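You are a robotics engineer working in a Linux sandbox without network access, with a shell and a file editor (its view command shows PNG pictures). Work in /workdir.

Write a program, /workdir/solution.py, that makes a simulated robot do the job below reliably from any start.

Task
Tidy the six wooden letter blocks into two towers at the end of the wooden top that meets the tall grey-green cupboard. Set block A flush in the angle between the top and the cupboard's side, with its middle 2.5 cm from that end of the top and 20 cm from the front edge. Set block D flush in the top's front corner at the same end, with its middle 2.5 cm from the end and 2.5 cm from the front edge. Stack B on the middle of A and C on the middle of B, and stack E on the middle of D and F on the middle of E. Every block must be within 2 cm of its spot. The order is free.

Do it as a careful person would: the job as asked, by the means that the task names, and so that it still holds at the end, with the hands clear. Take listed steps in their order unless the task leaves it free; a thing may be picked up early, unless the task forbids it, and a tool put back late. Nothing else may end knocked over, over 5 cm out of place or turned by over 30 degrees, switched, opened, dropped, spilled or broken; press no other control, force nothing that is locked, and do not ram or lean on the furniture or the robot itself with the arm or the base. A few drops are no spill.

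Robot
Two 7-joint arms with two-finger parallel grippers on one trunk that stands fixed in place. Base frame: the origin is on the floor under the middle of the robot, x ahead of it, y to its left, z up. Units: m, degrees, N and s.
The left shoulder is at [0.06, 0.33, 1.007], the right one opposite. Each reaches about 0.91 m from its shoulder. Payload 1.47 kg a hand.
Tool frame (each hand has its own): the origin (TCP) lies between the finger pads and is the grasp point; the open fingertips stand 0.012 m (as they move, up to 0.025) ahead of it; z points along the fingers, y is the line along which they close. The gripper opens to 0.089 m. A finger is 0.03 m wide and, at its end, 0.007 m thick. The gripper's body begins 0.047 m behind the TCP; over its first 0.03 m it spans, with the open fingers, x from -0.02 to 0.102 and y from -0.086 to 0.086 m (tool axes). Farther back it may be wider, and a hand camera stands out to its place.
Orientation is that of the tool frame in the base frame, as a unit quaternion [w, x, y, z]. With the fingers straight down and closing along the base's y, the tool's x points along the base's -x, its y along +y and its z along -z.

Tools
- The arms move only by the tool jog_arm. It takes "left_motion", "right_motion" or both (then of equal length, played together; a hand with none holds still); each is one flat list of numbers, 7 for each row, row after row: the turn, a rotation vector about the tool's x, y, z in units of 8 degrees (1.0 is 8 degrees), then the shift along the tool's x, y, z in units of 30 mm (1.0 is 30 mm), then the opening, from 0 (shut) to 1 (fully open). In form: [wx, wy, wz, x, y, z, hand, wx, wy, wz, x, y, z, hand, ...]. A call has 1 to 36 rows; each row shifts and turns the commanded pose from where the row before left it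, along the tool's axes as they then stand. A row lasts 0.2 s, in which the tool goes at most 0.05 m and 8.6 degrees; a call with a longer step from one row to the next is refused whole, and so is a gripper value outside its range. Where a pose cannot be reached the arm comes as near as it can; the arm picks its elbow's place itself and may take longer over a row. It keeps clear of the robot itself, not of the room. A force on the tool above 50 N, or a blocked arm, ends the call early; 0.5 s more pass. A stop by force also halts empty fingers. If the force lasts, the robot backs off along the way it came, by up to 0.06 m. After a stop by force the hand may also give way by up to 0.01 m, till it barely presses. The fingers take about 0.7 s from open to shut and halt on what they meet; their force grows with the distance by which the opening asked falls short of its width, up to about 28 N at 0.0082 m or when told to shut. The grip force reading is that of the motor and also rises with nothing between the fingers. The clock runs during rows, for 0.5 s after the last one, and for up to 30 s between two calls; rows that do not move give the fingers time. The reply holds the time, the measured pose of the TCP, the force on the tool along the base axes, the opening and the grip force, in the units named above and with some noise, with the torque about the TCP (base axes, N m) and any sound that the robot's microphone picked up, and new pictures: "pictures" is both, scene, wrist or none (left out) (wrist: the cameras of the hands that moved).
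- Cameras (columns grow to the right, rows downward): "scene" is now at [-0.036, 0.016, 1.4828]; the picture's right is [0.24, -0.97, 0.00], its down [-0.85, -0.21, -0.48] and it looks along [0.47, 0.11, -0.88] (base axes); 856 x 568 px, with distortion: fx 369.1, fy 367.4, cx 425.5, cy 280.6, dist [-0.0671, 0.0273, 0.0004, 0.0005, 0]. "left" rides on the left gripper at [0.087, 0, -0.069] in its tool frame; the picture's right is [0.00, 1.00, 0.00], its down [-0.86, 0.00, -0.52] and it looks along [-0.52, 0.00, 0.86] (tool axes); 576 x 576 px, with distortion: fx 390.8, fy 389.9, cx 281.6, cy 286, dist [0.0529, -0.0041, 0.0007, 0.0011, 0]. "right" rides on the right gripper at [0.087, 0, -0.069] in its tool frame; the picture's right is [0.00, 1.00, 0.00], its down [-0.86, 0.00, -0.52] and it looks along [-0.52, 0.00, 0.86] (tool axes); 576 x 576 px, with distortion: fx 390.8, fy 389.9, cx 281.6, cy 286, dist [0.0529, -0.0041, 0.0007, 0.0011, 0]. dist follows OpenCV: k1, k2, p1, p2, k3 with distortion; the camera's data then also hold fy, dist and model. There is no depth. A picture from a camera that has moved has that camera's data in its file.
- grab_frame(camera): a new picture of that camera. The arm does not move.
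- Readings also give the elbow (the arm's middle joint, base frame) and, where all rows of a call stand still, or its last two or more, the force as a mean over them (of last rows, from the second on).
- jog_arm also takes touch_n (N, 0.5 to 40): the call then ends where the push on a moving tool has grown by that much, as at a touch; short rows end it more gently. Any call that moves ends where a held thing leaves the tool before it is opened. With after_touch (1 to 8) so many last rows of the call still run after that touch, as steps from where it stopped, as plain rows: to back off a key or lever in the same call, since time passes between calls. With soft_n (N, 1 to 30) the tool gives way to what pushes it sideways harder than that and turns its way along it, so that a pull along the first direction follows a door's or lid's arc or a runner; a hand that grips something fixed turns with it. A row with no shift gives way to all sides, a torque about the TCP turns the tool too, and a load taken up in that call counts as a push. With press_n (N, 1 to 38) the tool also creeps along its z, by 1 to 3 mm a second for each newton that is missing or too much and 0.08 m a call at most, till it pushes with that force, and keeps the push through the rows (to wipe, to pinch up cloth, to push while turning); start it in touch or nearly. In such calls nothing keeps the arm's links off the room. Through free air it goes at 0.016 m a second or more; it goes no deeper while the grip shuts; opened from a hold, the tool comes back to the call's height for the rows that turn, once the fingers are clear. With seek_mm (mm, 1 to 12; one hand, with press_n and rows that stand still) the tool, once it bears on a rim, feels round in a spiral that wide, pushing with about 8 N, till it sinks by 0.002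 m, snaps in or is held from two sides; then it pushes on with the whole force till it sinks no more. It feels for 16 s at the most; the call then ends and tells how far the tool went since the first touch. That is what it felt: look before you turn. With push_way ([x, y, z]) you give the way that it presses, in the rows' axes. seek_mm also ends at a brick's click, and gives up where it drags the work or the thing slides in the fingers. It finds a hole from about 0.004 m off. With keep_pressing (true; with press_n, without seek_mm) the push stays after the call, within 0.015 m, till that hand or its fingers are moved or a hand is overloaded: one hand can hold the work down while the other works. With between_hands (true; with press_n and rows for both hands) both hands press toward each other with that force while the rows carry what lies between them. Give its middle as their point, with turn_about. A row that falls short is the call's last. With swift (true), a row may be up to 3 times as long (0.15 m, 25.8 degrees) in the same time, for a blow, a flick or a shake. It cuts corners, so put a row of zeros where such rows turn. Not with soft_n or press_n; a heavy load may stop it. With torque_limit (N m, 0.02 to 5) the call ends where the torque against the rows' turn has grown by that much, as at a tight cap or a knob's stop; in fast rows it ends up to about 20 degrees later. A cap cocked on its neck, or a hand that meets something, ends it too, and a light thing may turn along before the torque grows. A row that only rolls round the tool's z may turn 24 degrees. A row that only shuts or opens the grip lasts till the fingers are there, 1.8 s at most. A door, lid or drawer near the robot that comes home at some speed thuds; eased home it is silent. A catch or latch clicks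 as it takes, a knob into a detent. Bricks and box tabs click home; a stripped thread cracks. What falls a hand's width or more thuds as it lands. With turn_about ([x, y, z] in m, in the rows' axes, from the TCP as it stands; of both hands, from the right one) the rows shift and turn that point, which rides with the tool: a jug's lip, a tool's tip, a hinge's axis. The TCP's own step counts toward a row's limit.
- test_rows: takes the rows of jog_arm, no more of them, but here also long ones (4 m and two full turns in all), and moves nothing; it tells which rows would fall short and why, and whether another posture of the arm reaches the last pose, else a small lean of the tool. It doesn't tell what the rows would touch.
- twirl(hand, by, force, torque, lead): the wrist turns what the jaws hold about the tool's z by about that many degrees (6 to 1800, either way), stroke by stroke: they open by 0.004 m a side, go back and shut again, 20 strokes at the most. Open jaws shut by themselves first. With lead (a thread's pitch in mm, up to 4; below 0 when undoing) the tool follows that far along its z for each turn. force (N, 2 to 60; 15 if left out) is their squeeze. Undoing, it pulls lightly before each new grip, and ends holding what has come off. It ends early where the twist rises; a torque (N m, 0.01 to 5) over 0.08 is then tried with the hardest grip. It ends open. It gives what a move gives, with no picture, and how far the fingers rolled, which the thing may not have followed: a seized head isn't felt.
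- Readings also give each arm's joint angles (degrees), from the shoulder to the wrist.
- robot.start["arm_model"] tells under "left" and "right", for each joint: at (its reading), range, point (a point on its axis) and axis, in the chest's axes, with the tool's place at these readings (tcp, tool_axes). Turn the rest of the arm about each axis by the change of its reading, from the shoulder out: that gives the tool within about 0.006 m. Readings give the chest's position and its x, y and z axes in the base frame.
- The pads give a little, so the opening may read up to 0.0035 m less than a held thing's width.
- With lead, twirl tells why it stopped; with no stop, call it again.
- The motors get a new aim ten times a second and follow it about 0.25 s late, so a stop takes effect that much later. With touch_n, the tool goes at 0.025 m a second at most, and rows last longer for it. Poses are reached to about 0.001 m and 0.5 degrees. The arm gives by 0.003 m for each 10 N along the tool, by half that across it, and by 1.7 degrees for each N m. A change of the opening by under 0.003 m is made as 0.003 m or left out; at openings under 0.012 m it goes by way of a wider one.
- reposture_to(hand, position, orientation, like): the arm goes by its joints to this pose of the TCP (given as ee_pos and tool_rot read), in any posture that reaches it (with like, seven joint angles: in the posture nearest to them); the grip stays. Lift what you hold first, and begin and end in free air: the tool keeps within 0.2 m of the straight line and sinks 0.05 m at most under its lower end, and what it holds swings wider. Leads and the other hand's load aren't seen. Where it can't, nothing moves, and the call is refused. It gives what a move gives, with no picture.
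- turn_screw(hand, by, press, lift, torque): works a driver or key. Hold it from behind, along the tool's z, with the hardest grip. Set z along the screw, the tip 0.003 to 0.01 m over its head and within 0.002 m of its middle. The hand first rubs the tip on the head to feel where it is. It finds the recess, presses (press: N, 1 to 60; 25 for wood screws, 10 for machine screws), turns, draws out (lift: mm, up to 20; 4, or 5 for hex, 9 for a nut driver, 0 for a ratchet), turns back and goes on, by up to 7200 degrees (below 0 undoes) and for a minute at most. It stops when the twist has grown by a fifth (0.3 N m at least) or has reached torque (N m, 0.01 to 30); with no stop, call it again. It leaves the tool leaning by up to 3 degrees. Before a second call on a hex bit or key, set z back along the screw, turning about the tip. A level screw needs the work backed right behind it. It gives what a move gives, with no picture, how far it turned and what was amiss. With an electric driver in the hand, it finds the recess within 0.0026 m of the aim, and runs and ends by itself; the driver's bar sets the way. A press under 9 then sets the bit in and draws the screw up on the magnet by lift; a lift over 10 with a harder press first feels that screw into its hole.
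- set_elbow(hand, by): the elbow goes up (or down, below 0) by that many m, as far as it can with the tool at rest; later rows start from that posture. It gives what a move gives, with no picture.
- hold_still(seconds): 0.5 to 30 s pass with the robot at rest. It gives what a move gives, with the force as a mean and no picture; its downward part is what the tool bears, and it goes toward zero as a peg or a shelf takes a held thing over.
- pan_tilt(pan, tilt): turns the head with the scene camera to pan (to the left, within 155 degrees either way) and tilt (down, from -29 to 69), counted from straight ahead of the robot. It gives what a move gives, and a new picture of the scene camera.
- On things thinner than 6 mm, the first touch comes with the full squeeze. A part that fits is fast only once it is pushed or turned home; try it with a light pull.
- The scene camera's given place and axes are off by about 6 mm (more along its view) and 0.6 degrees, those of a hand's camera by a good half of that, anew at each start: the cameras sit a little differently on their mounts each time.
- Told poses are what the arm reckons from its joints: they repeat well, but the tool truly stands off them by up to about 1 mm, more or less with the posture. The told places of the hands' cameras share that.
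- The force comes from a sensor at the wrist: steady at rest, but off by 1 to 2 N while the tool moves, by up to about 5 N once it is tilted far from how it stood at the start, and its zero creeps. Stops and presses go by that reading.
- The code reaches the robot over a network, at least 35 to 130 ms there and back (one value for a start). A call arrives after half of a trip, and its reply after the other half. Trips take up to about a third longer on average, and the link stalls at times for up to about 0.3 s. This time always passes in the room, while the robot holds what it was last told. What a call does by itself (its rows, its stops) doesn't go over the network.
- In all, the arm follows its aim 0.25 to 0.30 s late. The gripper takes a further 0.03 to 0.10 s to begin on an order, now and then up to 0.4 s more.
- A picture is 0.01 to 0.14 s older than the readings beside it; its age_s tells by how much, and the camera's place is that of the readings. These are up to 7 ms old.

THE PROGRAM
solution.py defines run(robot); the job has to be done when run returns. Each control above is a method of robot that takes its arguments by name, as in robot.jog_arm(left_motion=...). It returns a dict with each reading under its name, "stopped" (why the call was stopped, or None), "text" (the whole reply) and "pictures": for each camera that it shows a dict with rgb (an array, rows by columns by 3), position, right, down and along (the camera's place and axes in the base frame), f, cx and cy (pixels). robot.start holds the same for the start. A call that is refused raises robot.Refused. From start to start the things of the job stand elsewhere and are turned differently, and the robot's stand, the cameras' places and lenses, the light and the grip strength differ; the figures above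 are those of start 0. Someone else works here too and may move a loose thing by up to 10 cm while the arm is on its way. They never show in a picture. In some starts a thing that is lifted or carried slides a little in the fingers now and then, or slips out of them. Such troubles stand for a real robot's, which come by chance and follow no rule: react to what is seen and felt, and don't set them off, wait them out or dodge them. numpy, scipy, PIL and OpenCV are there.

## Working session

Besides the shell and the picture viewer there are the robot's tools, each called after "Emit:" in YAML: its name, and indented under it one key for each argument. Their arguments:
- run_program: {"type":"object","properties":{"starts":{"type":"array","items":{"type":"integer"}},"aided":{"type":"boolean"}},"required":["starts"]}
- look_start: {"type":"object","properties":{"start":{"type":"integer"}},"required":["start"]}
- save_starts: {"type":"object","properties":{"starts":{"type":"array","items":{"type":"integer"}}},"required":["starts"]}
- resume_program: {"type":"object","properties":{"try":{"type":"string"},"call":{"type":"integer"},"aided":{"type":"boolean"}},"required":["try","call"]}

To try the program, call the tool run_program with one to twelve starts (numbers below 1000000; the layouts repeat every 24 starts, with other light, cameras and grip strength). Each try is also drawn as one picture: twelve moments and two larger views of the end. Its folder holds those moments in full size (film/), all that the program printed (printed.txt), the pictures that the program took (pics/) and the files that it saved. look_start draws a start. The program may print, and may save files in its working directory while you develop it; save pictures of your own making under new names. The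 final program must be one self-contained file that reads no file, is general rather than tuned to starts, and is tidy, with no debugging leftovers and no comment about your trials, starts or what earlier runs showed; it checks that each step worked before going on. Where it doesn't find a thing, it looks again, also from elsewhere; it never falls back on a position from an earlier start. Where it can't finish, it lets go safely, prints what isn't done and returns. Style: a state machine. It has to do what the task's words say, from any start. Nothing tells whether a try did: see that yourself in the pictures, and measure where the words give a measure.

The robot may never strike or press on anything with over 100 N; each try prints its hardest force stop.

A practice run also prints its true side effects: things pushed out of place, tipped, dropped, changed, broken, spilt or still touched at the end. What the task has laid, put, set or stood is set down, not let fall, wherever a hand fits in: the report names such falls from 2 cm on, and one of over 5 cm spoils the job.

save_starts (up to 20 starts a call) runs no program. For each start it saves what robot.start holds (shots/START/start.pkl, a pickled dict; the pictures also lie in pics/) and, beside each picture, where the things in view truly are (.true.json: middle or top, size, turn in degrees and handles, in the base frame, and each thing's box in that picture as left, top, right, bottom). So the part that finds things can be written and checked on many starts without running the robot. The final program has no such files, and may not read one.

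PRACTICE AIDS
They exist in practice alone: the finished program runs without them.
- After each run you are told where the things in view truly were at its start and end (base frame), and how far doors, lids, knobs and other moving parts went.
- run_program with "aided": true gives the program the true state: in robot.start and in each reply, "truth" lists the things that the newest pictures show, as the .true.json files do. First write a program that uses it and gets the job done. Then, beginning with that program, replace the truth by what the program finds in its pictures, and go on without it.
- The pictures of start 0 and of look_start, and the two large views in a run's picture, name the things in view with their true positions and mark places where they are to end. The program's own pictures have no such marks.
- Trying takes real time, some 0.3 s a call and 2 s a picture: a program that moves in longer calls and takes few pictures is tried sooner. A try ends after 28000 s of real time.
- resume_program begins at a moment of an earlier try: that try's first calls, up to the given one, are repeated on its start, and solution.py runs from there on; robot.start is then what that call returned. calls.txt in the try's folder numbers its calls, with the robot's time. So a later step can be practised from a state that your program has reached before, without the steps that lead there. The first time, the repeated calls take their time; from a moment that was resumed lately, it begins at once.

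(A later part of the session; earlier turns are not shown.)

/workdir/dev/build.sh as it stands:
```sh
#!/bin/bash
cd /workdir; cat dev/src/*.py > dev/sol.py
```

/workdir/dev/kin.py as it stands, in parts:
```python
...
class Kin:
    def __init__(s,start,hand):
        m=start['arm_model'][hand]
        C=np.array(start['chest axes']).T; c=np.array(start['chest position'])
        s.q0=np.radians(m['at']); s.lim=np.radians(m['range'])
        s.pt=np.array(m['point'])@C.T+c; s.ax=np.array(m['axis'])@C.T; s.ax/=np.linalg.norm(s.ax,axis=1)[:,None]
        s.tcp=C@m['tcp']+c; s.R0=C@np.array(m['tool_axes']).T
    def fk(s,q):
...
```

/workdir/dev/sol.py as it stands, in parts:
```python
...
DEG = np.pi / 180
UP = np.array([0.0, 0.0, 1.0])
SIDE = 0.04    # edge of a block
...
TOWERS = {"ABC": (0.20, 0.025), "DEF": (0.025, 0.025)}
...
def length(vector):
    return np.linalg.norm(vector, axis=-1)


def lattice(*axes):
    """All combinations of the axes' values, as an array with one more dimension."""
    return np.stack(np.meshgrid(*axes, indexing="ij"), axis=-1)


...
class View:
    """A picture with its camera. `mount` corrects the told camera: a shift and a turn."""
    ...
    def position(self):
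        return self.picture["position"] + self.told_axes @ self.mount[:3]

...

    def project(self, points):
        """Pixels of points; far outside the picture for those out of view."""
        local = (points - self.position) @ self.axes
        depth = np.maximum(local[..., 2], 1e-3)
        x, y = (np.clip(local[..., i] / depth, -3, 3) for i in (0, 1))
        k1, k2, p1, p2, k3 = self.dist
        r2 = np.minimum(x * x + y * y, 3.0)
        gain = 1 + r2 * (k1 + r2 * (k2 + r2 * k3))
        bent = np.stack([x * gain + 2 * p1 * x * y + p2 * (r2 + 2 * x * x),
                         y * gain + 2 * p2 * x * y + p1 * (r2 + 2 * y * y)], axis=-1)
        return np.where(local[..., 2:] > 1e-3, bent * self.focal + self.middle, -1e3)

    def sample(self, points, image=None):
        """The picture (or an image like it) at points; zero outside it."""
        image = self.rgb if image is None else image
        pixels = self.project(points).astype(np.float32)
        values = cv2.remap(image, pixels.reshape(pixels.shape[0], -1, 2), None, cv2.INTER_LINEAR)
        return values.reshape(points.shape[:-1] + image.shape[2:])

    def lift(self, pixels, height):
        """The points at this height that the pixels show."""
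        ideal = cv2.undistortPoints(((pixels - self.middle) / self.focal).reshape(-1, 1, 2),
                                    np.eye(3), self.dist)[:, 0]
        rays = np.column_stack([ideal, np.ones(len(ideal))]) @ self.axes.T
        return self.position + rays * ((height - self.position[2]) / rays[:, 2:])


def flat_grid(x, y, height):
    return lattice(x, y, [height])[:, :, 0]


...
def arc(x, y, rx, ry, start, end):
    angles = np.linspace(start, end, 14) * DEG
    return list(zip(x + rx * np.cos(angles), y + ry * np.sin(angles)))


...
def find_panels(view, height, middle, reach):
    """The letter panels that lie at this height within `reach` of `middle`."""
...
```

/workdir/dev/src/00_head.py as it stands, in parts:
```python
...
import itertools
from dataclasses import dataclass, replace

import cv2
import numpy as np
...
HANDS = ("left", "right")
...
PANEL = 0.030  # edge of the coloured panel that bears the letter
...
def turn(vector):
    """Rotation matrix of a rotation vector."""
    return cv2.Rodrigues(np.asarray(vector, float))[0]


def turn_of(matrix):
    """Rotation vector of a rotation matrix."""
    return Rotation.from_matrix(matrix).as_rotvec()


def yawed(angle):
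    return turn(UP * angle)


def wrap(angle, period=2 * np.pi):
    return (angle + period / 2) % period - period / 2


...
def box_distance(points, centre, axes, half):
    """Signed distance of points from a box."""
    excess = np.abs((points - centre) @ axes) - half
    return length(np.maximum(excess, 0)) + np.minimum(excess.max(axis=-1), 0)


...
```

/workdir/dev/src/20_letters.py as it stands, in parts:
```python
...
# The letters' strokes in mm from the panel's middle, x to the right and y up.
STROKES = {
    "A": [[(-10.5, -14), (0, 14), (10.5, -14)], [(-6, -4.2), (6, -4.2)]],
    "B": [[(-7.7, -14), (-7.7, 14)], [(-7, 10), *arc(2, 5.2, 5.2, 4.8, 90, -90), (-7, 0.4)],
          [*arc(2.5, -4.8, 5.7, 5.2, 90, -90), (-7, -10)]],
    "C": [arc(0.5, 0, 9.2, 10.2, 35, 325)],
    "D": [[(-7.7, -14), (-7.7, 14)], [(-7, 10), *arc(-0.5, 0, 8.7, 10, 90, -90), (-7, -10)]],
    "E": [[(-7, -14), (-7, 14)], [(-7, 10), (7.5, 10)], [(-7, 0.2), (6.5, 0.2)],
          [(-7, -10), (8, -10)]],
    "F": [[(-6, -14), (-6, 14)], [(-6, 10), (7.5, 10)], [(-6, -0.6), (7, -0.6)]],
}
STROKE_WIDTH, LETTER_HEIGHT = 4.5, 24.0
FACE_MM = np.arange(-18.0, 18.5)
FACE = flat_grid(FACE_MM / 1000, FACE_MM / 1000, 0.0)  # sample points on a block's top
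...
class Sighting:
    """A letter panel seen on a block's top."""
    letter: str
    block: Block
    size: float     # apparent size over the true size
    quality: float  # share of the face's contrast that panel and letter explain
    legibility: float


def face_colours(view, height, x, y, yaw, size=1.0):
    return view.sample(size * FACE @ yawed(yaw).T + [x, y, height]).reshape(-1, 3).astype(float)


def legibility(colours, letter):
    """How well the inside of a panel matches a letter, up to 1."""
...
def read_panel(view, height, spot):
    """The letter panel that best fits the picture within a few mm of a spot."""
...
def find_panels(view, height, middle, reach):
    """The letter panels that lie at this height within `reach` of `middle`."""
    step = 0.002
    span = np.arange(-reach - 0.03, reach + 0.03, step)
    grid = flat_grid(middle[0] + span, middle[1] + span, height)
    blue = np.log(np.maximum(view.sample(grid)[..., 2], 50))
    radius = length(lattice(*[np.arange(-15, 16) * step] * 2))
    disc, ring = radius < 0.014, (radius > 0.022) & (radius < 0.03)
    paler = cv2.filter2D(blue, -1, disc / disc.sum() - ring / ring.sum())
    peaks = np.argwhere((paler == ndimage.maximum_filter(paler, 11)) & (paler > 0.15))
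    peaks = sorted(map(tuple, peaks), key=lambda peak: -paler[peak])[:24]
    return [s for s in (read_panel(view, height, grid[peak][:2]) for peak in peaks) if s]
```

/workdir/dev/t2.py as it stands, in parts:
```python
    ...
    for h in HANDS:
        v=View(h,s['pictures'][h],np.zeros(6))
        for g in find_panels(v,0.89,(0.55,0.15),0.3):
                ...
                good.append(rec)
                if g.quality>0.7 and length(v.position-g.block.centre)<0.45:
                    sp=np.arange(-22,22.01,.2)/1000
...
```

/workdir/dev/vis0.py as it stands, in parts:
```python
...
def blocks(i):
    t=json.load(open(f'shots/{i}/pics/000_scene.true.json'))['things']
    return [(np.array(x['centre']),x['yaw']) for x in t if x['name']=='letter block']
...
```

View /workdir/dev/m1.png

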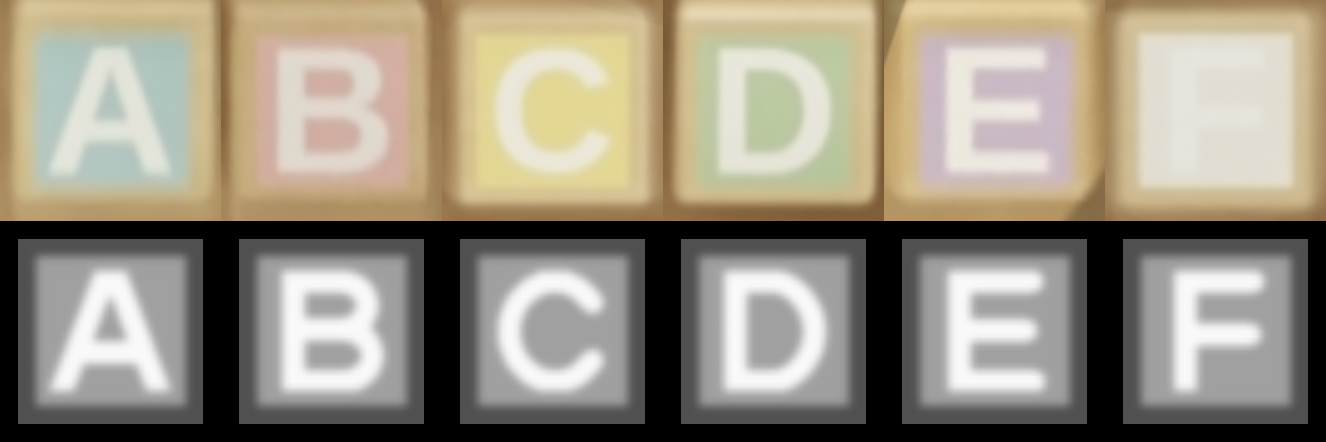

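```bash
cd /workdir; cat > dev/t3.py <<'E'
import sys,pickle; sys.path.insert(0,'dev')
from sol import *
avg=pickle.load(open('dev/avg.pkl','rb'))
def seg(P,pts):
    pts=np.array(pts,float); a,b=pts[:-1],pts[1:]; d=b-a
    t=np.clip(((P[:,None]-a)*d).sum(-1)/(d*d).sum(-1).clip(1e-9),0,1)
    return length(P[:,None]-a-t[...,None]*d).min(1)
F={'A':(lambda p:[[(p[0],-14),(p[1],14),(p[2],-14)],[(-6,p[3]),(6,p[3])]],[-10.5,0,10.5,-4.2]),
'B':(lambda p:[[(p[0],-14),(p[0],14)],[(-7,10),*arc(p[1],5.2,p[2],4.8,90,-90),(-7,.4)],[*arc(p[3],-4.8,p[4],5.2,90,-90),(-7,-10)]],[-7.7,2,5.2,2.5,5.7]),
'C':(lambda p:[arc(p[0],0,p[1],p[2],p[3]*10,360-p[4]*10)],[.5,9.2,10.2,3.5,3.5]),
'D':(lambda p:[[(p[0],-14),(p[0],14)],[(-7,10),*arc(p[1],0,p[2],10,90,-90),(-7,-10)]],[-7.7,-.5,8.7]),
'E':(lambda p:[[(p[0],-14),(p[0],14)],[(-7,10),(p[1],10)],[(-7,p[4]),(p[2],p[4])],[(-7,-10),(p[3],-10)]],[-7,7.5,6.5,8,.2]),
'F':(lambda p:[[(p[0],-14),(p[0],14)],[(-6,10),(p[1],10)],[(-6,p[3]),(p[2],p[3])]],[-6,7.5,7,-.6])}
P=lattice(*[np.arange(-17,17.1,.5)]*2).reshape(-1,2)
from scipy.special import erf
for l,(f,p0) in F.items():
    def res(v):
        cx,cy,s,gy,H,w,sg=v[:7]
        Q=P*s+[cx,cy]
        col=np.stack([ndimage.map_coordinates(avg[l][...,c],((Q+22)*5).T,order=1) for c in range(3)],1)
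        S=lambda d:.5+.5*erf(d/sg/1.414)
        pan=S(15-abs(P[:,0]))*S(15-abs(P[:,1]))
        G=P-[0,gy]
        ink=S(w/2-np.min([seg(G,st) for st in f(v[7:])],0))*S(H/2-abs(G[:,1]))
        A=np.c_[np.ones(len(P)),pan,ink]
        return (col-A@np.linalg.lstsq(A,col,rcond=None)[0]).ravel()
    r=least_squares(res,np.r_[0.01,0.01,1,0.01,24,4.5,.8,np.array(p0)+.01],diff_step=None,x_scale=1.0)
    print(l,r.x[:7].round(2),r.x[7:].round(1),np.sqrt(np.mean(r.fun**2)).round(1))
E
python3 dev/t3.py
```

```text
A [ 2.000e-02  1.000e-02  1.000e+00 -1.200e-01  2.527e+01  4.780e+00
  9.700e-01] [-10.6   0.   10.2  -3.9] 3.4
B [ 1.000e-02  2.000e-02  1.010e+00 -4.000e-02  2.498e+01  4.840e+00
  8.800e-01] [-8.   2.5  4.6  3.   5.5] 3.4
C [ 1.000e-02 -1.000e-02  1.010e+00 -3.000e-02  2.513e+01  5.040e+00
  9.800e-01] [ 0.7  9.6 10.8  4.1  3.8] 1.8
D [ 0.000e+00  1.000e-02  1.010e+00 -1.200e-01  2.509e+01  5.080e+00
  8.000e-01] [-8.2  0.6  8.2] 3.2
E [ 7.00e-02 -1.00e-02  1.02e+00 -2.00e-02  2.52e+01  4.50e+00  9.50e-01] [-7.   7.7  6.6  8.4  0.1] 3.8
F [3.000e-02 1.000e-02 1.030e+00 3.300e-01 2.453e+01 4.820e+00 8.200e-01] [-6.2  7.1  6.7 -1.5] 1.3
```

```bash
cd /workdir; python3 - <<'E'
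p='dev/src/20_letters.py'; s=open(p).read()
a=s.index('STROKES = {'); b=s.index('FACE_MM =')
s=s[:a]+'''STROKES = {
    "A": [[(-10.6, -14), (0, 14), (10.2, -14)], [(-6, -4), (6, -4)]],
    "B": [[(-8, -14), (-8, 14)], [(-7, 10), *arc(2.5, 5.2, 4.6, 4.8, 90, -90), (-7, 0.4)],
          [*arc(3, -4.8, 5.5, 5.2, 90, -90), (-7, -10)]],
    "C": [arc(0.7, 0, 9.6, 10.7, 41, 322)],
    "D": [[(-8.2, -14), (-8.2, 14)], [(-7, 10), *arc(0.6, 0, 8.2, 10, 90, -90), (-7, -10)]],
    "E": [[(-7, -14), (-7, 14)], [(-7, 10.2), (7.7, 10.2)], [(-7, 0.1), (6.6, 0.1)],
          [(-7, -10.2), (8.4, -10.2)]],
    "F": [[(-6.2, -14), (-6.2, 14)], [(-6, 10.2), (7.1, 10.2)], [(-6, -1.2), (6.7, -1.2)]],
}
STROKE_WIDTH, LETTER_HEIGHT = 4.6, 25.0
'''+s[b:]
s=s.replace("    return [s for s in (read_panel(view, height, grid[peak][:2]) for peak in peaks) if s]","    seen = (read_panel(view, height, grid[peak][:2]) for peak in peaks)\n    return [sighting for sighting in seen if sighting and sighting.clear]")
s=s.replace('''    legibility: float

''','''    legibility: float

    @property
    def clear(self):
        needed = 0.45 if self.quality > 0.88 and self.letter == "F" else 0.75  # F is white on cream
        return self.quality > 0.72 and self.legibility > needed and abs(self.size - 1) < 0.13

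''',1)
open(p,'w').write(s)
E
cat > dev/src/40_room.py <<'E'
# ---------------------------------------------------------------------------- the room

CELL = 0.01
MAP_LOW, MAP_HIGH = np.array([-0.02, 0.0, 0.0]), np.array([0.56, 0.90, 0.13])


class Room:
    """What is known of the furniture. The top's own frame has its origin at the front corner next
    to the cupboard, x into the depth and y away from the cupboard."""

    def __init__(self, corner, yaw):
        self.corner, self.yaw = np.array(corner, float), yaw
        self.cupboard_front = 0.0  # until it is measured, the cupboard may be as deep as the top
        self.gaps = None           # distance from the other things on the top, cell by cell

    @property
    def height(self):
        return self.corner[2]

    def to_base(self, points):
        return np.asarray(points, float) @ yawed(self.yaw).T + self.corner

    def to_top(self, points):
        return (points - self.corner) @ yawed(self.yaw)

    def spot(self, letter):
        """Where a block's middle is to end."""
        tower = next(tower for tower in TOWERS if letter in tower)
        return self.to_base([*TOWERS[tower], SIDE * (tower.index(letter) + 0.5)])

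    def distance(self, points, blocks=()):
        """Distance of points from the top, the cupboard, the things on the top and these blocks."""
        local = self.to_top(points)
        x, y, z = local.T
        nearest = np.minimum(z, np.hypot(np.maximum(self.cupboard_front - x, 0), np.maximum(y, 0)))
        nearest = np.minimum(nearest, self.clutter_distance(local))
        for block in blocks:
            nearest = np.minimum(nearest, box_distance(points, block.centre, block.axes, SIDE / 2))
        return nearest

    def clutter_distance(self, local):
        inside = np.clip(local, MAP_LOW, MAP_HIGH)
        beyond = length(local - inside)
        if self.gaps is None:
            return beyond
        cells = (inside - MAP_LOW) / CELL
        gap = ndimage.map_coordinates(self.gaps, cells.T, order=1, mode="nearest")
        return np.hypot(gap, beyond)


E
cat > dev/src/50_arm.py <<'E'
# ---------------------------------------------------------------------------- arms and routes

ROW_SHIFT, ROW_TURN, MAX_ROWS = 0.03, 8 * DEG, 36
FULL_OPENING = 0.089
GRASP_OPENING = 0.060
CLEARANCE = 0.002  # least gap between the padded model of the arm and anything else


@dataclass
class Pose:
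    """A tool pose with level jaws. The camera's side faces `heading`; the wrist leans that way."""
    position: np.ndarray
    heading: float
    lean: float = 0.0

    @property
    def axes(self):
        return yawed(self.heading) @ turn([0, self.lean, 0]) @ np.diag([1.0, -1.0, -1.0])

    @property
    def facing(self):
        return np.array([np.cos(self.heading), np.sin(self.heading), 0.0])

    def shifted(self, by):
        return replace(self, position=self.position + by)

    def at_height(self, z):
        return self.shifted(UP * (z - self.position[2]))


def between(start, end, step=ROW_SHIFT):
    """The poses, one for each row, that lead from start to end."""
    shift, spin, tip = end.position - start.position, end.heading - start.heading, end.lean - start.lean
    count = int(np.ceil(max(length(shift) / step, np.hypot(spin, tip) / ROW_TURN) - 1e-6))
    return [Pose(start.position + shift * t, start.heading + spin * t, start.lean + tip * t)
            for t in np.arange(1, count + 1) / max(count, 1)]


def fingertip_reach(opening):
    return np.interp(opening, [0.04, 0.062, FULL_OPENING], [0.0245, 0.021, 0.012])


def hand_spheres(opening):
    """The hand as spheres (x, y, z, radius) in the tool frame; all but the fingers are padded."""
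    tip, half = fingertip_reach(opening), opening / 2
    one_side = [(x, half + 0.0035, tip - back, 0.004)
                for x in (-0.012, 0, 0.012) for back in (0.004, 0.012)]
    one_side += [(x, half + 0.007, tip - back, 0.008)
                 for x in (-0.009, 0.009) for back in (0.02, 0.032, 0.044)]
    one_side += [(0, half + 0.008, tip - 0.058, 0.021), (0, half + 0.03, -0.07, 0.018),  # linkage
                 (0.004, 0.028, -0.072, 0.03), (0, 0.014, -0.11, 0.04), (0, 0.014, -0.14, 0.042),
                 (0, 0.015, -0.17, 0.044), (0, 0, -0.21, 0.048), (0, 0.008, -0.25, 0.05),  # wrist
                 (-0.052, 0.012, -0.089, 0.011), (-0.052, 0.012, -0.116, 0.011),  # box on the back
                 (0.093, 0.006, -0.079, 0.023), (0.06, 0, -0.11, 0.014)]  # camera and its strut
    return np.vstack([one_side, np.array(one_side) * [1, -1, 1, 1]])


# The forearm as spheres: along it from the wrist, along the wrist's bending axis, padded radius.
FOREARM = np.array([(0, 0.022, 0.05), (0, -0.05, 0.05), (-0.04, -0.064, 0.03), (-0.07, -0.06, 0.03),
                    (-0.1, -0.04, 0.034), (-0.14, 0, 0.054), (-0.2, 0, 0.054), (-0.26, 0, 0.06),
                    (-0.34, 0, 0.15)])
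# A held block as points on its edges, a little inside so that it may rest on its support.
BLOCK_HULL = lattice(*[np.linspace(-1, 1, 3) * (SIDE / 2 - 0.003)] * 3).reshape(-1, 3)


class Arm:
    """One arm's kinematics, and where its hand was last reported."""

    def __init__(self, hand, start):
        model = start["arm_model"][hand]
        chest, origin = np.array(start["chest axes"]).T, np.array(start["chest position"])
        self.hand = hand
        self.reference = np.radians(model["at"])
        self.limits = np.radians(model["range"]).T + [[6 * DEG], [-6 * DEG]]
        self.pivots = np.array(model["point"]) @ chest.T + origin
        self.hinges = np.array(model["axis"]) @ chest.T
        self.hinges /= length(self.hinges)[:, None]
        self.tcp = chest @ model["tcp"] + origin
        self.tool_axes = chest @ np.array(model["tool_axes"]).T
        self.shoulder, elbow, wrist = self.pivots[[0, 3, 4]]
        self.span = length(elbow - self.shoulder) + length(wrist - elbow) - 0.012
        self.wrist_back = (self.tcp - wrist) @ self.tool_axes[:, 2]
        self.wrist_aside = length(np.cross(self.tcp - wrist, self.tool_axes[:, 2]))
        self.read(start)
        picture = start["pictures"][hand]
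        self.eye = (picture["position"] - self.pose.position) @ self.axes
        self.gaze = (picture["along"] - 0.2 * picture["down"]) @ self.axes  # clear of the fingers

    def read(self, reply):
        w, *xyz = reply[f"{self.hand}_tool_rot"]
        self.axes = Rotation.from_quat([*xyz, w]).as_matrix()
        self.pose = Pose(np.array(reply[f"{self.hand}_ee_pos"]),
                         heading=np.arctan2(self.axes[0, 1], -self.axes[1, 1]),
                         lean=np.arctan2(-self.axes[2, 0], -self.axes[2, 2]))
        self.joints = np.radians(reply[f"{self.hand}_joint angles"])
        self.width = reply[f"{self.hand}_grip_width"]

    def chain(self, joints):
        """The TCP, the tool's axes, and each joint's pivot and hinge."""
        axes, origin = np.eye(3), np.zeros(3)
        pivots, hinges = np.empty((7, 3)), np.empty((7, 3))
        for i, angle in enumerate(joints - self.reference):
            pivots[i], hinges[i] = axes @ self.pivots[i] + origin, axes @ self.hinges[i]
            axes = axes @ turn(self.hinges[i] * angle)
            origin = pivots[i] - axes @ self.pivots[i]
        return axes @ self.tcp + origin, axes @ self.tool_axes, pivots, hinges

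    def reaches(self, pose):
        along = pose.axes[:, 2]
        way = pose.position - self.wrist_back * along - self.shoulder
        return np.hypot(way @ along, length(np.cross(way, along)) - self.wrist_aside) < self.span

    def step(self, joints, pose):
        """The joints at a nearby pose, by the least motion, and the forearm's spheres; or None."""
        goal_axes = pose.axes
        for _ in range(8):
            tcp, axes, pivots, hinges = self.chain(joints)
            error = np.r_[pose.position - tcp, 0.3 * turn_of(goal_axes @ axes.T)]
            if length(error) < 0.001:
                break
            slopes = np.vstack([np.cross(hinges, tcp - pivots).T, 0.3 * hinges.T])
            joints = joints + slopes.T @ np.linalg.solve(slopes @ slopes.T + 1e-5 * np.eye(6), error)
        else:
            return None
        forward = hinges[4] * np.sign(hinges[4] @ (pivots[4] - pivots[3]))
        return joints, pivots[4] + FOREARM[:, :2] @ np.array([forward, hinges[5]])

    def looking_at(self, point, heading, lean, distance):
        pose = Pose(point, heading, lean)
        return pose.shifted(-pose.axes @ (self.eye + distance * self.gaze / length(self.gaze)))


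@dataclass
class Route:
    """A checked chain of poses, and the arm's state at its end."""
    poses: list
    end: Pose
    joints: np.ndarray


class Pilot:
    """Finds routes for one arm among given blocks, with a given opening and load."""

    def __init__(self, arm, room, blocks, opening, load=None):
        self.arm, self.room, self.blocks, self.load = arm, room, list(blocks), load
        self.spheres = hand_spheres(opening)
        if load is not None:
            hull = BLOCK_HULL @ turn([0, load.lean, 0]) + load.offset
            self.spheres = np.vstack([self.spheres, np.column_stack([hull, np.zeros(len(hull))])])

    def gaps(self, pose):
        centres = self.spheres[:, :3] @ pose.axes.T + pose.position
        return self.room.distance(centres, self.blocks) - self.spheres[:, 3]

    def fits(self, pose):
        return self.arm.reaches(pose) and self.gaps(pose).min() > CLEARANCE

    def here(self):
        return Route([], self.arm.pose, self.arm.joints)

    def straight(self, before, *stops, step=ROW_SHIFT):
        """The route that follows `before` straight through these stops, or None. A part that
        starts too close to something may move as long as it comes no closer."""
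        poses, last = [], before.end
        for stop in stops:
            poses += between(last, stop, step)
            last = stop
        allowed = np.minimum(self.gaps(before.end) - 0.001, CLEARANCE)
        for pose in reversed(poses):
            if not self.arm.reaches(pose) or (self.gaps(pose) < allowed).any():
                return None
        joints, forearm = self.arm.step(before.joints, before.end) or (before.joints, None)
        if forearm is None:
            return None
        allowed = np.minimum(self.room.distance(forearm) - FOREARM[:, 2] - 0.001, CLEARANCE)
        low, high = np.minimum(self.arm.limits[0], joints), np.maximum(self.arm.limits[1], joints)
        for pose in poses:
            joints, forearm = self.arm.step(joints, pose) or (joints, None)
            if (forearm is None or (joints < low - DEG).any() or (joints > high + DEG).any()
                    or (self.room.distance(forearm) - FOREARM[:, 2] < allowed).any()):
                return None
        return Route(poses, last, joints)

    def travel(self, before, goal):
        """A route to the goal that stays as low as it can, turning the wrist whichever way works,
        directly or by way of the top's front strip, where the hand has room to turn."""
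        if not self.fits(goal):
            return None
        start = before.end
        short = wrap(goal.heading - start.heading)
        strip_y = np.clip(self.room.to_top(self.arm.shoulder)[1], 0.2, 0.42)
        for detour, rise in itertools.product((False, True), (0.0, 0.03, 0.06, 0.1, 0.14)):
            z = max(start.position[2], goal.position[2]) + rise
            for spin in (short, short - np.copysign(2 * np.pi, short)):
                end = replace(goal, heading=start.heading + spin)
                strip = Pose(self.room.to_base([0.07, strip_y, 0]), start.heading).at_height(z)
                via = [strip, replace(strip, heading=end.heading)] if detour else []
                route = self.straight(before, start.at_height(z), *via, end.at_height(z), end)
                if route:
                    return route
        return None


E
dev/build.sh; python3 dev/t2.py | head -12
```

```text
59.5020649433136 146 0
A 18 [[0.0, 0.0, 0.45, 1.2], [0.93, 0.94, 0.96, 1.01], [0.85, 0.88, 0.92, 0.94], [0.92, 0.94, 0.96, 0.98]]
B 24 [[-1.0, -0.7, -0.15, 1.1], [0.94, 0.95, 0.98, 1.01], [0.88, 0.91, 0.93, 0.96], [0.91, 0.93, 0.94, 0.97]]
C 34 [[-2.8, -0.47, 0.05, 1.3], [0.93, 0.94, 0.97, 1.01], [0.84, 0.88, 0.91, 0.95], [0.92, 0.93, 0.96, 0.98]]
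D 18 [[-0.3, 0.0, 0.3, 1.0], [0.94, 0.95, 0.97, 1.01], [0.8, 0.86, 0.9, 0.94], [0.91, 0.92, 0.95, 0.97]]
E 24 [[-1.1, -0.64, -0.1, 0.8], [0.94, 0.95, 0.98, 1.02], [0.87, 0.88, 0.93, 0.95], [0.92, 0.92, 0.95, 0.98]]
F 28 [[-0.9, -0.36, 0.1, 0.7], [0.94, 0.95, 0.98, 1.01], [0.89, 0.9, 0.92, 0.95], [0.75, 0.83, 0.9, 0.96]]
```

```bash
cd /workdir; python3 - <<'E'
p='dev/src/50_arm.py'; s=open(p).read()
s=s.replace("BLOCK_HULL @ turn([0, load.lean, 0]) + load.offset","BLOCK_HULL @ turn([0, load.lean, 0]).T + load.offset")
open(p,'w').write(s)
p='dev/src/10_view.py'; s=open(p).read()
s=s.replace('''    def project(self''','''    @cached_property
    def warmth(self):
        """Red over blue: high on wood, in light and shade alike."""
        return np.log((self.rgb[..., 0] + 10) / (self.rgb[..., 2] + 10))

    @cached_property
    def usable(self):
        """1 where the picture shows the room, 0 on and next to the black fingers."""
        dark = cv2.blur(self.rgb.max(axis=2), (7, 7)) < 0.4 * np.percentile(self.rgb, 75)
        dark = cv2.morphologyEx(dark.astype(np.uint8), cv2.MORPH_OPEN, np.ones((9, 9)))
        return 1 - cv2.dilate(dark, np.ones((13, 13))).astype(np.float32)

    def project(self''')
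open(p,'w').write(s)
p='dev/src/00_head.py'; s=open(p).read()
s=s.replace("from dataclasses import dataclass, replace\n","from dataclasses import dataclass, replace\nfrom functools import cached_property\n")
open(p,'w').write(s)
E
cat > dev/src/45_survey.py <<'E'
def find_height(pairs):
    """The height of the level plane on which pairs of pictures agree best, or None."""
    def detail(view):
        grey = np.log(view.rgb.mean(axis=2) + 10)
        band = cv2.GaussianBlur(grey, (0, 0), 1.5) - cv2.GaussianBlur(grey, (0, 0), 5)
        return view.usable * band / (np.sqrt(cv2.GaussianBlur(band * band, (0, 0), 8)) + 0.004)

    heights = np.arange(0.55, min(first.position[2] for first, _ in pairs) - 0.15, 0.004)
    agreement = np.zeros(len(heights))
    for first, second in pairs:
        rows, columns = first.rgb.shape[:2]
        pixels = lattice(np.arange(2, columns, 4), np.arange(2, rows, 4)).reshape(-1, 2)
        here, there = detail(first)[pixels[:, 1], pixels[:, 0]], detail(second)
        rays = first.lift(pixels, first.position[2] - 1) - first.position
        for i, height in enumerate(heights):
            points = first.position + rays * (first.position[2] - height)
            agreement[i] += np.mean(here * second.sample(points, there)) / len(pairs)
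    return heights[agreement.argmax()] if agreement.max() - np.median(agreement) > 0.02 else None


def find_corner(view, height):
    """Roughly, the front corner at which the wooden top ends on the right, as a Room; or None."""
    step, best, room = 0.004, 0.1, None
    for yaw in np.arange(-15, 16, 3) * DEG:
        grid = flat_grid(np.arange(0.1, 1.1, step), np.arange(-0.7, 0.8, step), height) @ yawed(yaw).T
        warmth = view.sample(grid, view.warmth)
        across = np.repeat([[-1 / 4], [1 / 4]], 4, axis=0)
        front = cv2.filter2D(warmth, -1, across * np.full((1, 90), 1 / 90), anchor=(0, 4))
        end = cv2.filter2D(warmth, -1, across.T * np.full((35, 1), 1 / 35), anchor=(4, 0))
        score = np.sqrt(np.maximum(front, 0) * np.maximum(end, 0))
        if score.max() > best:
            best, room = score.max(), Room(grid[np.unravel_index(score.argmax(), score.shape)], yaw)
    return room


def edge_points(view, room, axis, stations):
    """Points where the wood begins, across the front edge (axis 0) or the end (axis 1)."""
    if room.to_top(view.position)[axis] < 0.04:
        return np.empty((0, 3))  # from outside, the top's own rim would show as wood too
    across = np.arange(-0.03, 0.05, 0.0004)
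    strips = flat_grid(stations, across, 0.0)
    strips = room.to_base(strips if axis else strips[..., [1, 0, 2]])
    rise = ndimage.gaussian_filter1d(view.sample(strips, view.warmth), 3, axis=1, order=1)
    rise *= ndimage.minimum_filter1d(view.sample(strips, view.usable), 21, axis=1) > 0.99
    return strips[np.arange(len(stations)), rise.argmax(axis=1)][rise.max(axis=1) > 0.015]


def fit_edges(views, room):
    """The Room that fits the top's two edges in these views, or None if they show too little."""
    front = np.vstack([edge_points(view, room, 0, np.arange(0.02, 0.5, 0.005)) for view in views])
    end = np.vstack([edge_points(view, room, 1, np.arange(0.03, 0.2, 0.003)) for view in views])
    if min(len(front), len(end)) < 15:
        return None

    def candidate(values):
        return Room([*values[:2], room.height], values[2])

    def misfit(values):
        return np.r_[candidate(values).to_top(front)[:, 0], candidate(values).to_top(end)[:, 1]]

    values = [*room.to_base([np.median(room.to_top(front)[:, 0]),
                             np.median(room.to_top(end)[:, 1]), 0])[:2], room.yaw]
    for loss, scale in (("soft_l1", 0.001), ("cauchy", 0.0007)):
        values = least_squares(misfit, values, loss=loss, f_scale=scale).x
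    on_line = np.abs(misfit(values)) < 0.002
    shares = on_line[:len(front)].mean(), on_line[len(front):].mean()
    return candidate(values) if min(shares) > 0.5 else None


def calibrate(records, mounts, height):
    """Correct the cameras' mounts in place, so that their sightings of the letters agree.
    `records` holds (view, sighting) pairs. Returns the top's height and the misfit in pixels."""
    square = flat_grid([-PANEL / 2, PANEL / 2], [-PANEL / 2, PANEL / 2], 0.0).reshape(-1, 3)
    first_seen = {seen.letter: seen.block for _, seen in reversed(records)}
    letters, cameras = list(first_seen), list(mounts)
    pixels = [view.project(seen.block.centre + UP * SIDE / 2 + seen.size * square @ seen.block.axes.T)
              for view, seen in records]
    spread = np.tile([0.004, 0.004, 0.005] + [0.4 * DEG] * 3, len(cameras))

    def misfit(values):
        for camera, mount in zip(cameras, (values[1:1 + len(spread)] * spread).reshape(-1, 6)):
            mounts[camera][:] = mount
        places = dict(zip(letters, values[1 + len(spread):].reshape(-1, 3)))
        errors = []
        for (view, seen), found in zip(records, pixels):
            x, y, yaw = places[seen.letter]
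            yaw = seen.block.yaw + wrap(yaw - seen.block.yaw, np.pi / 2)
            error = view.project(square @ yawed(yaw).T + [x, y, values[0] + SIDE]) - found
            errors += [error.mean(axis=0), 0.3 * (error - error.mean(axis=0)).ravel()]
        return np.r_[np.concatenate(errors), 0.3 * values[1:1 + len(spread)]]

    values = np.concatenate([[height], np.concatenate([mounts[c] for c in cameras]) / spread]
                            + [[*first_seen[l].centre[:2], first_seen[l].yaw] for l in letters])
    for loss in ("soft_l1", "cauchy"):
        values = least_squares(misfit, values, loss=loss, f_scale=1.0, x_scale="jac", max_nfev=40).x
    errors = misfit(values)[:-len(spread)].reshape(-1, 10)[:, :2]
    return values[0], np.median(length(errors))


E
cat > dev/src/60_hands.py <<'E'
# ---------------------------------------------------------------------------- the robot

class Body:
    """The robot's controls, with the arms' state kept up to date."""

    def __init__(self, robot):
        self.robot = robot
        self.arms = {hand: Arm(hand, robot.start) for hand in HANDS}
        self.openings = {hand: arm.width for hand, arm in self.arms.items()}
        self.mounts = {camera: np.zeros(6) for camera in (*HANDS, "scene")}

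    def view(self, camera, reply=None):
        reply = reply or self.robot.grab_frame(camera=camera)
        return View(camera, reply["pictures"][camera], self.mounts[camera])

    def view_from_head(self, pan, tilt):
        self.robot.pan_tilt(pan=pan, tilt=tilt)
        return self.view("scene")

    def drive(self, arm, poses, opening=None, **guard):
        """Move through the poses and come to rest. Returns whether the hand got to the last."""
        if opening is not None:
            self.openings[arm.hand] = opening
        hand = min(self.openings[arm.hand] / FULL_OPENING, 1.0)
        goal = poses[-1] if poses else arm.pose
        rows, position, axes = [], arm.pose.position, arm.axes
        for pose in [*poses, goal, goal]:
            spin = turn_of(axes.T @ pose.axes) / ROW_TURN
            parts = int(np.ceil(length(spin) / 1.05)) or 1
            for _ in range(parts):
                shift = axes.T @ (pose.position - position) / ROW_SHIFT
                rows.append([*spin / parts, *shift / parts, hand])
                axes = axes @ turn(spin / parts * ROW_TURN)
            position = pose.position
        for batch in np.array_split(rows, int(np.ceil(len(rows) / MAX_ROWS))):
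            reply = self.robot.jog_arm(**{f"{arm.hand}_motion": batch.ravel().tolist()}, **guard)
            for each in self.arms.values():
                each.read(reply)
            if reply["stopped"]:
                return False
        return (length(arm.pose.position - goal.position) < 0.004
                and length(turn_of(arm.axes.T @ goal.axes)) < 2 * DEG)


E
cat > dev/wrap.py <<'E'

# ---- practice-only logging wrapper
import pickle, re, time
np.set_printoptions(precision=4, suppress=True, linewidth=200)
class Logged:
    def __init__(s, robot):
        s.r = robot; s.start = robot.start; s.Refused = robot.Refused; s.log = [('start', {}, robot.start, None)]; s.tag = None; s.n = 0
    def __getattr__(s, name):
        def call(**kw):
            r = getattr(s.r, name)(**kw); s.n += 1
            s.log.append((name, kw, r, s.tag() if s.tag else None))
            extra = [l for l in r['text'].split('\n') if l and not re.match(r'(clock|left_|right_|chest|head pan|(left|right) joints allow|taken|truth|picture)', l)]
            if extra and name != 'grab_frame': print('   [%d %s t=%s]' % (s.n, name, r.get('clock')), ' | '.join(e[:110] for e in extra if not (e.startswith('stopped') and 'as much as was asked' in e)))
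            return r
        return call
_run = run
def run(robot):
    global LOG
    LOG = Logged(robot)
    try: _run(LOG)
    finally:
        pickle.dump(LOG.log, open('log.pkl', 'wb')); print('cpu', round(time.process_time()))
E
cat > dev/e3.py <<'E'
def run(robot):
    b=Body(robot); pairs=[]
    for h,a in b.arms.items():
        first=b.view(h,robot.start); b.drive(a,between(a.pose,a.pose.shifted(np.array([-0.07,0,0])))); pairs.append((first,b.view(h)))
    height=find_height(pairs); print('height',height)
    def park(a): return Pose(np.array([a.shoulder[0]+0.22,a.shoulder[1]+np.sign(a.shoulder[1])*0.12,height+0.22]),a.pose.heading)
    for h,a in b.arms.items():
        d=park(a).position-a.shoulder; e=a.pose.position-a.shoulder
        goal=replace(park(a),heading=a.pose.heading+wrap(np.arctan2(d[1],d[0])-np.arctan2(e[1],e[0])))
        print(h,b.drive(a,between(a.pose,goal)),np.degrees(a.joints).round())
    sv=b.view_from_head(0,48); room=find_corner(sv,height); print('corner',room.corner,room.yaw/DEG)
    mid=room.to_base([0.15,0.33,SIDE]); views=[]; rec=[]
    for h in ('right','left'):
        a=b.arms[h]; home=a.pose
        for k in range(4):
            tgt=mid if (h,k)!=('right',2) else room.to_base([0.08,0.12,0])
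            d=a.shoulder-tgt; back=np.arctan2(d[1],d[0]); d=d*[1,1,0]/length(d[:2])
            off=(45+90*k)*DEG*(1 if h=='left' else -1)
            pil=Pilot(a,room,[],FULL_OPENING); r=None
            for sh in np.arange(0,0.3,0.03):
                p=a.looking_at(tgt+d*sh,back+off,28*DEG*np.cos(off),0.27)
                p=p.at_height(max(p.position[2],room.height+0.17))
                r=pil.travel(pil.here(),p)
                if r: break
            if not r: print('no view',h,k); continue
            ok=b.drive(a,r.poses,FULL_OPENING); v=b.view(h); views.append(v); seen=find_panels(v,room.height+SIDE,mid,0.3); rec+=[(v,s) for s in seen]
            print(h,k,round(sh,2),len(r.poses),ok,(a.pose.position-p.position)*1000,np.degrees(a.joints).round(),np.degrees(a.joints-r.joints).round(),''.join(s.letter for s in seen))
        pil=Pilot(a,room,[],FULL_OPENING)
        e=a.pose.position-a.shoulder; d=home.position-a.shoulder
        r=pil.travel(pil.here(),replace(home,heading=a.pose.heading+wrap(np.arctan2(d[1],d[0])-np.arctan2(e[1],e[0]))))
        print('park',r and b.drive(a,r.poses),np.degrees(a.joints).round())
    hh,err=calibrate(rec,{h:b.mounts[h] for h in HANDS},room.height); print(hh,err,b.mounts)
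    room.corner[2]=hh; room=fit_edges(views,room); print(room and (room.corner,room.yaw/DEG))
E
dev/build.sh; cat dev/sol.py dev/e3.py dev/wrap.py > solution.py
```

```text
(no output)
```

Emit:
run_program:
  starts: [0,3,20]
  aided: true

```text
start 0: the program ran to its end; ended at 51 s after 21 calls; force stops 0; side effects: none; picture: runs/006_start0/film.png
truly, at the start (base frame, m): letter block middle [0.55, 0.247, 0.87], turned 90.0 degrees; letter block middle [0.55, 0.067, 0.87], turned 90.0 degrees; letter block middle [0.429, 0.074, 0.87], turned -12.0 degrees; letter block middle [0.43, 0.247, 0.87], turned 90.0 degrees; letter block middle [0.542, 0.138, 0.87], turned 111.0 degrees; letter block middle [0.428, 0.159, 0.87], turned -123.0 degrees; used nappy middle [0.46, 0.4, 0.877]; linen cupboard door middle [0.488, -0.434, 1.07], turned to 0.0 degrees (shut 0.0, open 100.0); wipes warmer lid middle [0.739, 0.11, 0.959], turned to -0.0 degrees (shut 0.0, open 105.0); baby scale tare button middle [0.544, 0.53, 0.877], slid to -0.0 (shut 0.0, open 0.002); wipes warmer power button middle [0.661, 0.18, 0.87], slid to -0.0 (shut 0.0, open 0.002); fresh nappy middle [0.45, 0.58, 0.861]; wipes warmer middle [0.737, 0.11, 0.901], turned -90.0 degrees
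truly, at the end (base frame, m): letter block middle [0.55, 0.247, 0.87], turned 90.0 degrees; letter block middle [0.55, 0.067, 0.87], turned 90.0 degrees; letter block middle [0.429, 0.074, 0.87], turned -12.0 degrees; letter block middle [0.43, 0.247, 0.87], turned 90.0 degrees; letter block middle [0.542, 0.138, 0.87], turned 111.0 degrees; letter block middle [0.428, 0.159, 0.87], turned -123.0 degrees; used nappy middle [0.46, 0.4, 0.877]; fresh nappy middle [0.45, 0.58, 0.861]; baby scale tare button middle [0.544, 0.53, 0.877], slid to -0.0 (shut 0.0, open 0.002); wipes warmer power button middle [0.661, 0.18, 0.87], slid to -0.0 (shut 0.0, open 0.002); linen cupboard door middle [0.488, -0.434, 1.07], turned to 0.0 degrees (shut 0.0, open 100.0); wipes warmer lid middle [0.739, 0.11, 0.959], turned to -0.0 degrees (shut 0.0, open 105.0); bath thermometer middle [0.44, 0.786, 0.862], turned 90.0 degrees; folded bath towel middle [0.674, -0.332, 1.032], turned -90.0 degrees; folded bath towel middle [0.677, -0.329, 0.97], turned -89.0 degrees; wipes warmer middle [0.737, 0.11, 0.901], turned -90.0 degrees
truly, parts that move: linen cupboard door turns from 0 (shut) to 100 (open) degrees: 0 at the start, 0 to 0 on the way, 0 at the end; wipes warmer lid turns from 0 (shut) to 105 (open) degrees: -0 at the start, -0 to -0 on the way, -0 at the end; baby scale tare button slides from 0 (shut) to 2 (open) mm: -0 at the start, -0 to -0 on the way, -0 at the end; wipes warmer power button slides from 0 (shut) to 2 (open) mm: -0 at the start, -0 to -0 on the way, -0 at the end; bath thermometer power button slides from 0 (shut) to 2 (open) mm: -0 at the start, -0 to -0 on the way, -0 at the end
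height 0.8460000000000003
left True [  36.  -63.  -34.  135.  -30.  101. -132.]
right True [   5.  -50.  -20.  137.  -15.   91. -113.]
corner [ 0.344 -0.176  0.846] 0.0
right 0 0.18 17 True [-0.209  -0.0472 -1.0132] [  36.  -21.   23.  126.   -9.   63. -121.] [ 1.  0. -0. -0. -0.  0.  0.] FEBC
no view right 1
right 2 0.0 27 True [ 0.1743  0.9107 -0.5021] [  1. -29.  43. 133.   6.  56.  47.] [-1. -0.  1.  0.  1. -1. -1.] C
no view right 3
park None [  1. -29.  43. 133.   6.  56.  47.]
left 0 0.0 13 True [0.6664 0.0264 0.578 ] [  55.  -20.  -15.  125.  -25.   67. -109.] [-1.  0.  0. -0.  0.  0. -0.] FEDAB
left 1 0.0 14 True [-0.1848  0.6177 -0.4647] [ 40. -21. -27. 125.   7.  62. -56.] [ 0. -0. -0.  0. -0. -0.  0.] EADC
left 2 0.0 13 True [ 0.3823 -0.2848  0.2353] [ 17. -20.  16. 125. -12.  63.  60.] [-1. -0.  1.  0.  0. -0. -0.] EABDC
left 3 0.0 14 True [-0.6736 -0.2664  0.378 ] [  2. -20.   5. 125.  20.  66. 112.] [-0. -0.  1. -0. -0.  0.  0.] EFBCA
park True [-20. -46.  -6. 138.  -4.  87. 133.]
0.8506447295602423 0.1889023540559501 {'left': array([-0.003 ,  0.0025,  0.0036,  0.0024, -0.0035,  0.0053]), 'right': array([-0.0007,  0.001 , -0.0014, -0.0116,  0.    ,  0.0087]), 'scene': array([0., 0., 0., 0., 0., 0.])}
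(array([ 0.353 , -0.1738,  0.8506]), np.float64(-0.4129297775598288))
cpu 12

start 3: the program ran to its end; ended at 66 s after 25 calls; force stops 0; side effects: none; picture: runs/006_start3/film.png
truly, at the start (base frame, m): letter block middle [0.75, 0.179, 0.87], turned 90.0 degrees; letter block middle [0.75, -0.001, 0.87], turned 90.0 degrees; letter block middle [0.638, 0.012, 0.87], turned 104.0 degrees; letter block middle [0.63, 0.179, 0.87], turned 90.0 degrees; letter block middle [0.76, 0.089, 0.87], turned 90.0 degrees; letter block middle [0.632, 0.075, 0.87], turned -165.0 degrees; used nappy middle [0.66, 0.3, 0.877]
truly, at the end (base frame, m): letter block middle [0.75, 0.179, 0.87], turned 90.0 degrees; weighing top top [0.68, 0.28, 0.85], turned 90.0 degrees; letter block middle [0.75, -0.001, 0.87], turned 90.0 degrees; letter block middle [0.638, 0.012, 0.87], turned 104.0 degrees; letter block middle [0.63, 0.179, 0.87], turned 90.0 degrees; letter block middle [0.76, 0.089, 0.87], turned 90.0 degrees; letter block middle [0.632, 0.075, 0.87], turned -165.0 degrees; wipes warmer power button middle [0.861, 0.08, 0.87], slid to -0.0 (shut 0.0, open 0.002); wipes warmer lid middle [0.939, 0.01, 0.959], turned to -0.0 degrees (shut 0.0, open 105.0); wipes warmer middle [0.938, 0.01, 0.901], turned -90.0 degrees; used nappy middle [0.66, 0.3, 0.877]; fresh nappy middle [0.65, 0.48, 0.861]; wipes warmer cord middle [1.057, -0.106, 0.898]
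truly, parts that move: linen cupboard door turns from 0 (shut) to 100 (open) degrees: 0 at the start, 0 to 0 on the way, 0 at the end; wipes warmer power button slides from 0 (shut) to 2 (open) mm: -0 at the start, -0 to -0 on the way, -0 at the end; wipes warmer lid turns from 0 (shut) to 105 (open) degrees: -0 at the start, -0 to -0 on the way, -0 at the end; baby scale tare button slides from 0 (shut) to 2 (open) mm: -0 at the start, -0 to -0 on the way, -0 at the end
height 0.8500000000000003
left True [  29.  -59.  -32.  135.  -27.   98. -108.]
right True [  24.  -57.  -30.  135.  -25.   97. -108.]
corner [ 0.54  -0.272  0.85 ] 0.0
right 0 0.0 22 True [ 1.4058 -0.9145  0.9808] [  48.   40.  -14.   50.   -6.   78. -128.] [-0.  0. -0. -1.  0.  0. -0.] FCDEAB
right 1 0.0 22 True [0.4765 0.4419 0.6918] [ 30.  43. -17.  44.  28.  83. -58.] [-1.  0.  2. -1. -1.  0.  1.] EDBFC
right 2 0.0 16 True [-0.0883  0.0217 -0.1082] [ 66.   6. -40. 106. -14.  58.  60.] [-1.  0.  1. -0.  0. -0. -0.] 
right 3 0.0 19 True [-0.2855 -0.2942 -0.3192] [ 40.  44. -39.  49.  44.  86. 115.] [-1. -0.  2. -0. -1. -0.  0.] EFCBDA
park None [ 40.  44. -39.  49.  44.  86. 115.]
left 0 0.0 20 False [-0.3494 10.6653  5.3282] [  52.   20.  -26.   83.   -6.   62. -129.] [-0. -5.  1.  8. -1. -7. -1.] FDCEBA
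left 1 0.0 20 False [-1.955  -9.2572 -2.6083] [ 38.  31. -34.  66.  32.  80. -61.] [-0.  3.  0. -5. -2.  4.  5.] EBAFDC
left 2 0.0 13 False [-4.6428  5.145   2.2917] [ 74.  29. -58.  82.  14.  63.  38.] [ 5. -6. -1. 10. -2. -9. -2.] EAFBDC
left 3 0.0 20 False [-0.5347 -2.4506 -1.1718] [ 52.  39. -62.  68.  50.  86. 112.] [-1.  3. -1. -4. -0.  3.  6.] FAEBC
park True [ 110.   52. -155.  137.   19.   93.  110.]
0.84977788393862 0.4133461754547707 {'left': array([-0.0002, -0.0014, -0.0057, -0.0062,  0.0026, -0.0026]), 'right': array([-0.0035,  0.0001, -0.0098,  0.0032,  0.0063, -0.0049]), 'scene': array([0., 0., 0., 0., 0., 0.])}
(array([ 0.5526, -0.277 ,  0.8498]), np.float64(0.07756593968926573))
cpu 13

start 20: the program ran to its end; ended at 58 s after 22 calls; force stops 0; side effects: none; picture: runs/006_start20/film.png
truly, at the start (base frame, m): letter block middle [0.55, 0.224, 0.87], turned 90.0 degrees; letter block middle [0.552, 0.032, 0.87], turned 11.0 degrees; letter block middle [0.43, 0.044, 0.87], turned 90.0 degrees; letter block middle [0.43, 0.224, 0.87], turned 90.0 degrees; letter block middle [0.543, 0.136, 0.87], turned -126.0 degrees; letter block middle [0.43, 0.116, 0.87], turned -124.0 degrees; bath thermometer power button middle [0.44, 0.745, 0.875], slid to -0.0 (shut 0.0, open 0.002); fresh nappy middle [0.45, 0.58, 0.861]; bath thermometer middle [0.44, 0.786, 0.862], turned 90.0 degrees; baby scale tare button middle [0.544, 0.53, 0.877], slid to -0.0 (shut 0.0, open 0.002); linen cupboard door middle [0.488, -0.434, 1.07], turned to 0.0 degrees (shut 0.0, open 100.0); used nappy middle [0.46, 0.4, 0.877]
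truly, at the end (base frame, m): letter block middle [0.55, 0.224, 0.87], turned 90.0 degrees; letter block middle [0.552, 0.032, 0.87], turned 11.0 degrees; letter block middle [0.43, 0.044, 0.87], turned 90.0 degrees; letter block middle [0.43, 0.224, 0.87], turned 90.0 degrees; letter block middle [0.543, 0.136, 0.87], turned -126.0 degrees; letter block middle [0.43, 0.116, 0.87], turned -124.0 degrees; used nappy middle [0.46, 0.4, 0.877]; fresh nappy middle [0.45, 0.58, 0.861]; baby scale tare button middle [0.544, 0.53, 0.877], slid to -0.0 (shut 0.0, open 0.002); wipes warmer power button middle [0.661, 0.18, 0.87], slid to -0.0 (shut 0.0, open 0.002); wipes warmer lid middle [0.739, 0.11, 0.959], turned to -0.0 degrees (shut 0.0, open 105.0); linen cupboard door middle [0.488, -0.434, 1.07], turned to 0.0 degrees (shut 0.0, open 100.0); bath thermometer middle [0.44, 0.786, 0.862], turned 90.0 degrees; folded bath towel middle [0.674, -0.332, 1.032], turned -90.0 degrees; folded bath towel middle [0.677, -0.329, 0.97], turned -89.0 degrees; wipes warmer middle [0.737, 0.11, 0.901], turned -90.0 degrees
truly, parts that move: bath thermometer power button slides from 0 (shut) to 2 (open) mm: -0 at the start, -0 to -0 on the way, -0 at the end; baby scale tare button slides from 0 (shut) to 2 (open) mm: -0 at the start, -0 to -0 on the way, -0 at the end; linen cupboard door turns from 0 (shut) to 100 (open) degrees: 0 at the start, 0 to 0 on the way, 0 at the end; wipes warmer power button slides from 0 (shut) to 2 (open) mm: -0 at the start, -0 to -0 on the way, -0 at the end; wipes warmer lid turns from 0 (shut) to 105 (open) degrees: -0 at the start, -0 to -0 on the way, -0 at the end
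height 0.8500000000000003
left True [-23. -45.  -4. 137.  -3.  88. 121.]
right True [   9.  -50.  -22.  136.  -17.   92. -114.]
corner [ 0.344 -0.168  0.85 ] 0.0
right 0 0.18 17 True [0.8948 0.2576 0.8489] [  40.  -19.   19.  124.  -11.   64. -120.] [ 1.  0. -1. -0. -0.  0.  0.] FDABEC
no view right 1
right 2 0.0 27 True [-0.0853 -0.5391  0.4714] [  7. -26.  38. 132.   0.  57.  51.] [-2. -1.  1. -0.  1.  0. -1.] C
no view right 3
park None [  7. -26.  38. 132.   0.  57.  51.]
left 0 0.0 39 True [1.0956 0.267  1.5798] [  58.  -21.  -18.  125.  -26.   68. -108.] [-0.  0.  0. -0.  0.  0.  0.] DABE
left 1 0.0 14 True [ 0.5166  0.0195 -0.5191] [ 42. -22. -29. 125.   6.  63. -55.] [ 0.  0. -0. -0.  0.  0. -0.] AED
left 2 0.0 13 True [ 0.6805  0.0166 -0.3191] [ 18. -20.  14. 124. -13.  64.  61.] [-1.  0.  1. -0.  0. -0.  0.] AEBD
left 3 0.0 14 True [-0.433  -0.3956  0.4798] [  2. -20.   3. 126.  20.  66. 112.] [-1. -0.  1.  0.  0. -0. -0.] FCADBE
park True [-20. -45.  -6. 137.  -4.  89. 134.]
0.8513647188012504 0.1667276742316216 {'left': array([-0.0011,  0.001 , -0.0007,  0.0005,  0.0009,  0.0117]), 'right': array([ 0.0025,  0.0012, -0.004 , -0.0078, -0.0076, -0.0044]), 'scene': array([0., 0., 0., 0., 0., 0.])}
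(array([ 0.3528, -0.1745,  0.8514]), np.float64(-0.46010853431504345))
cpu 12
```

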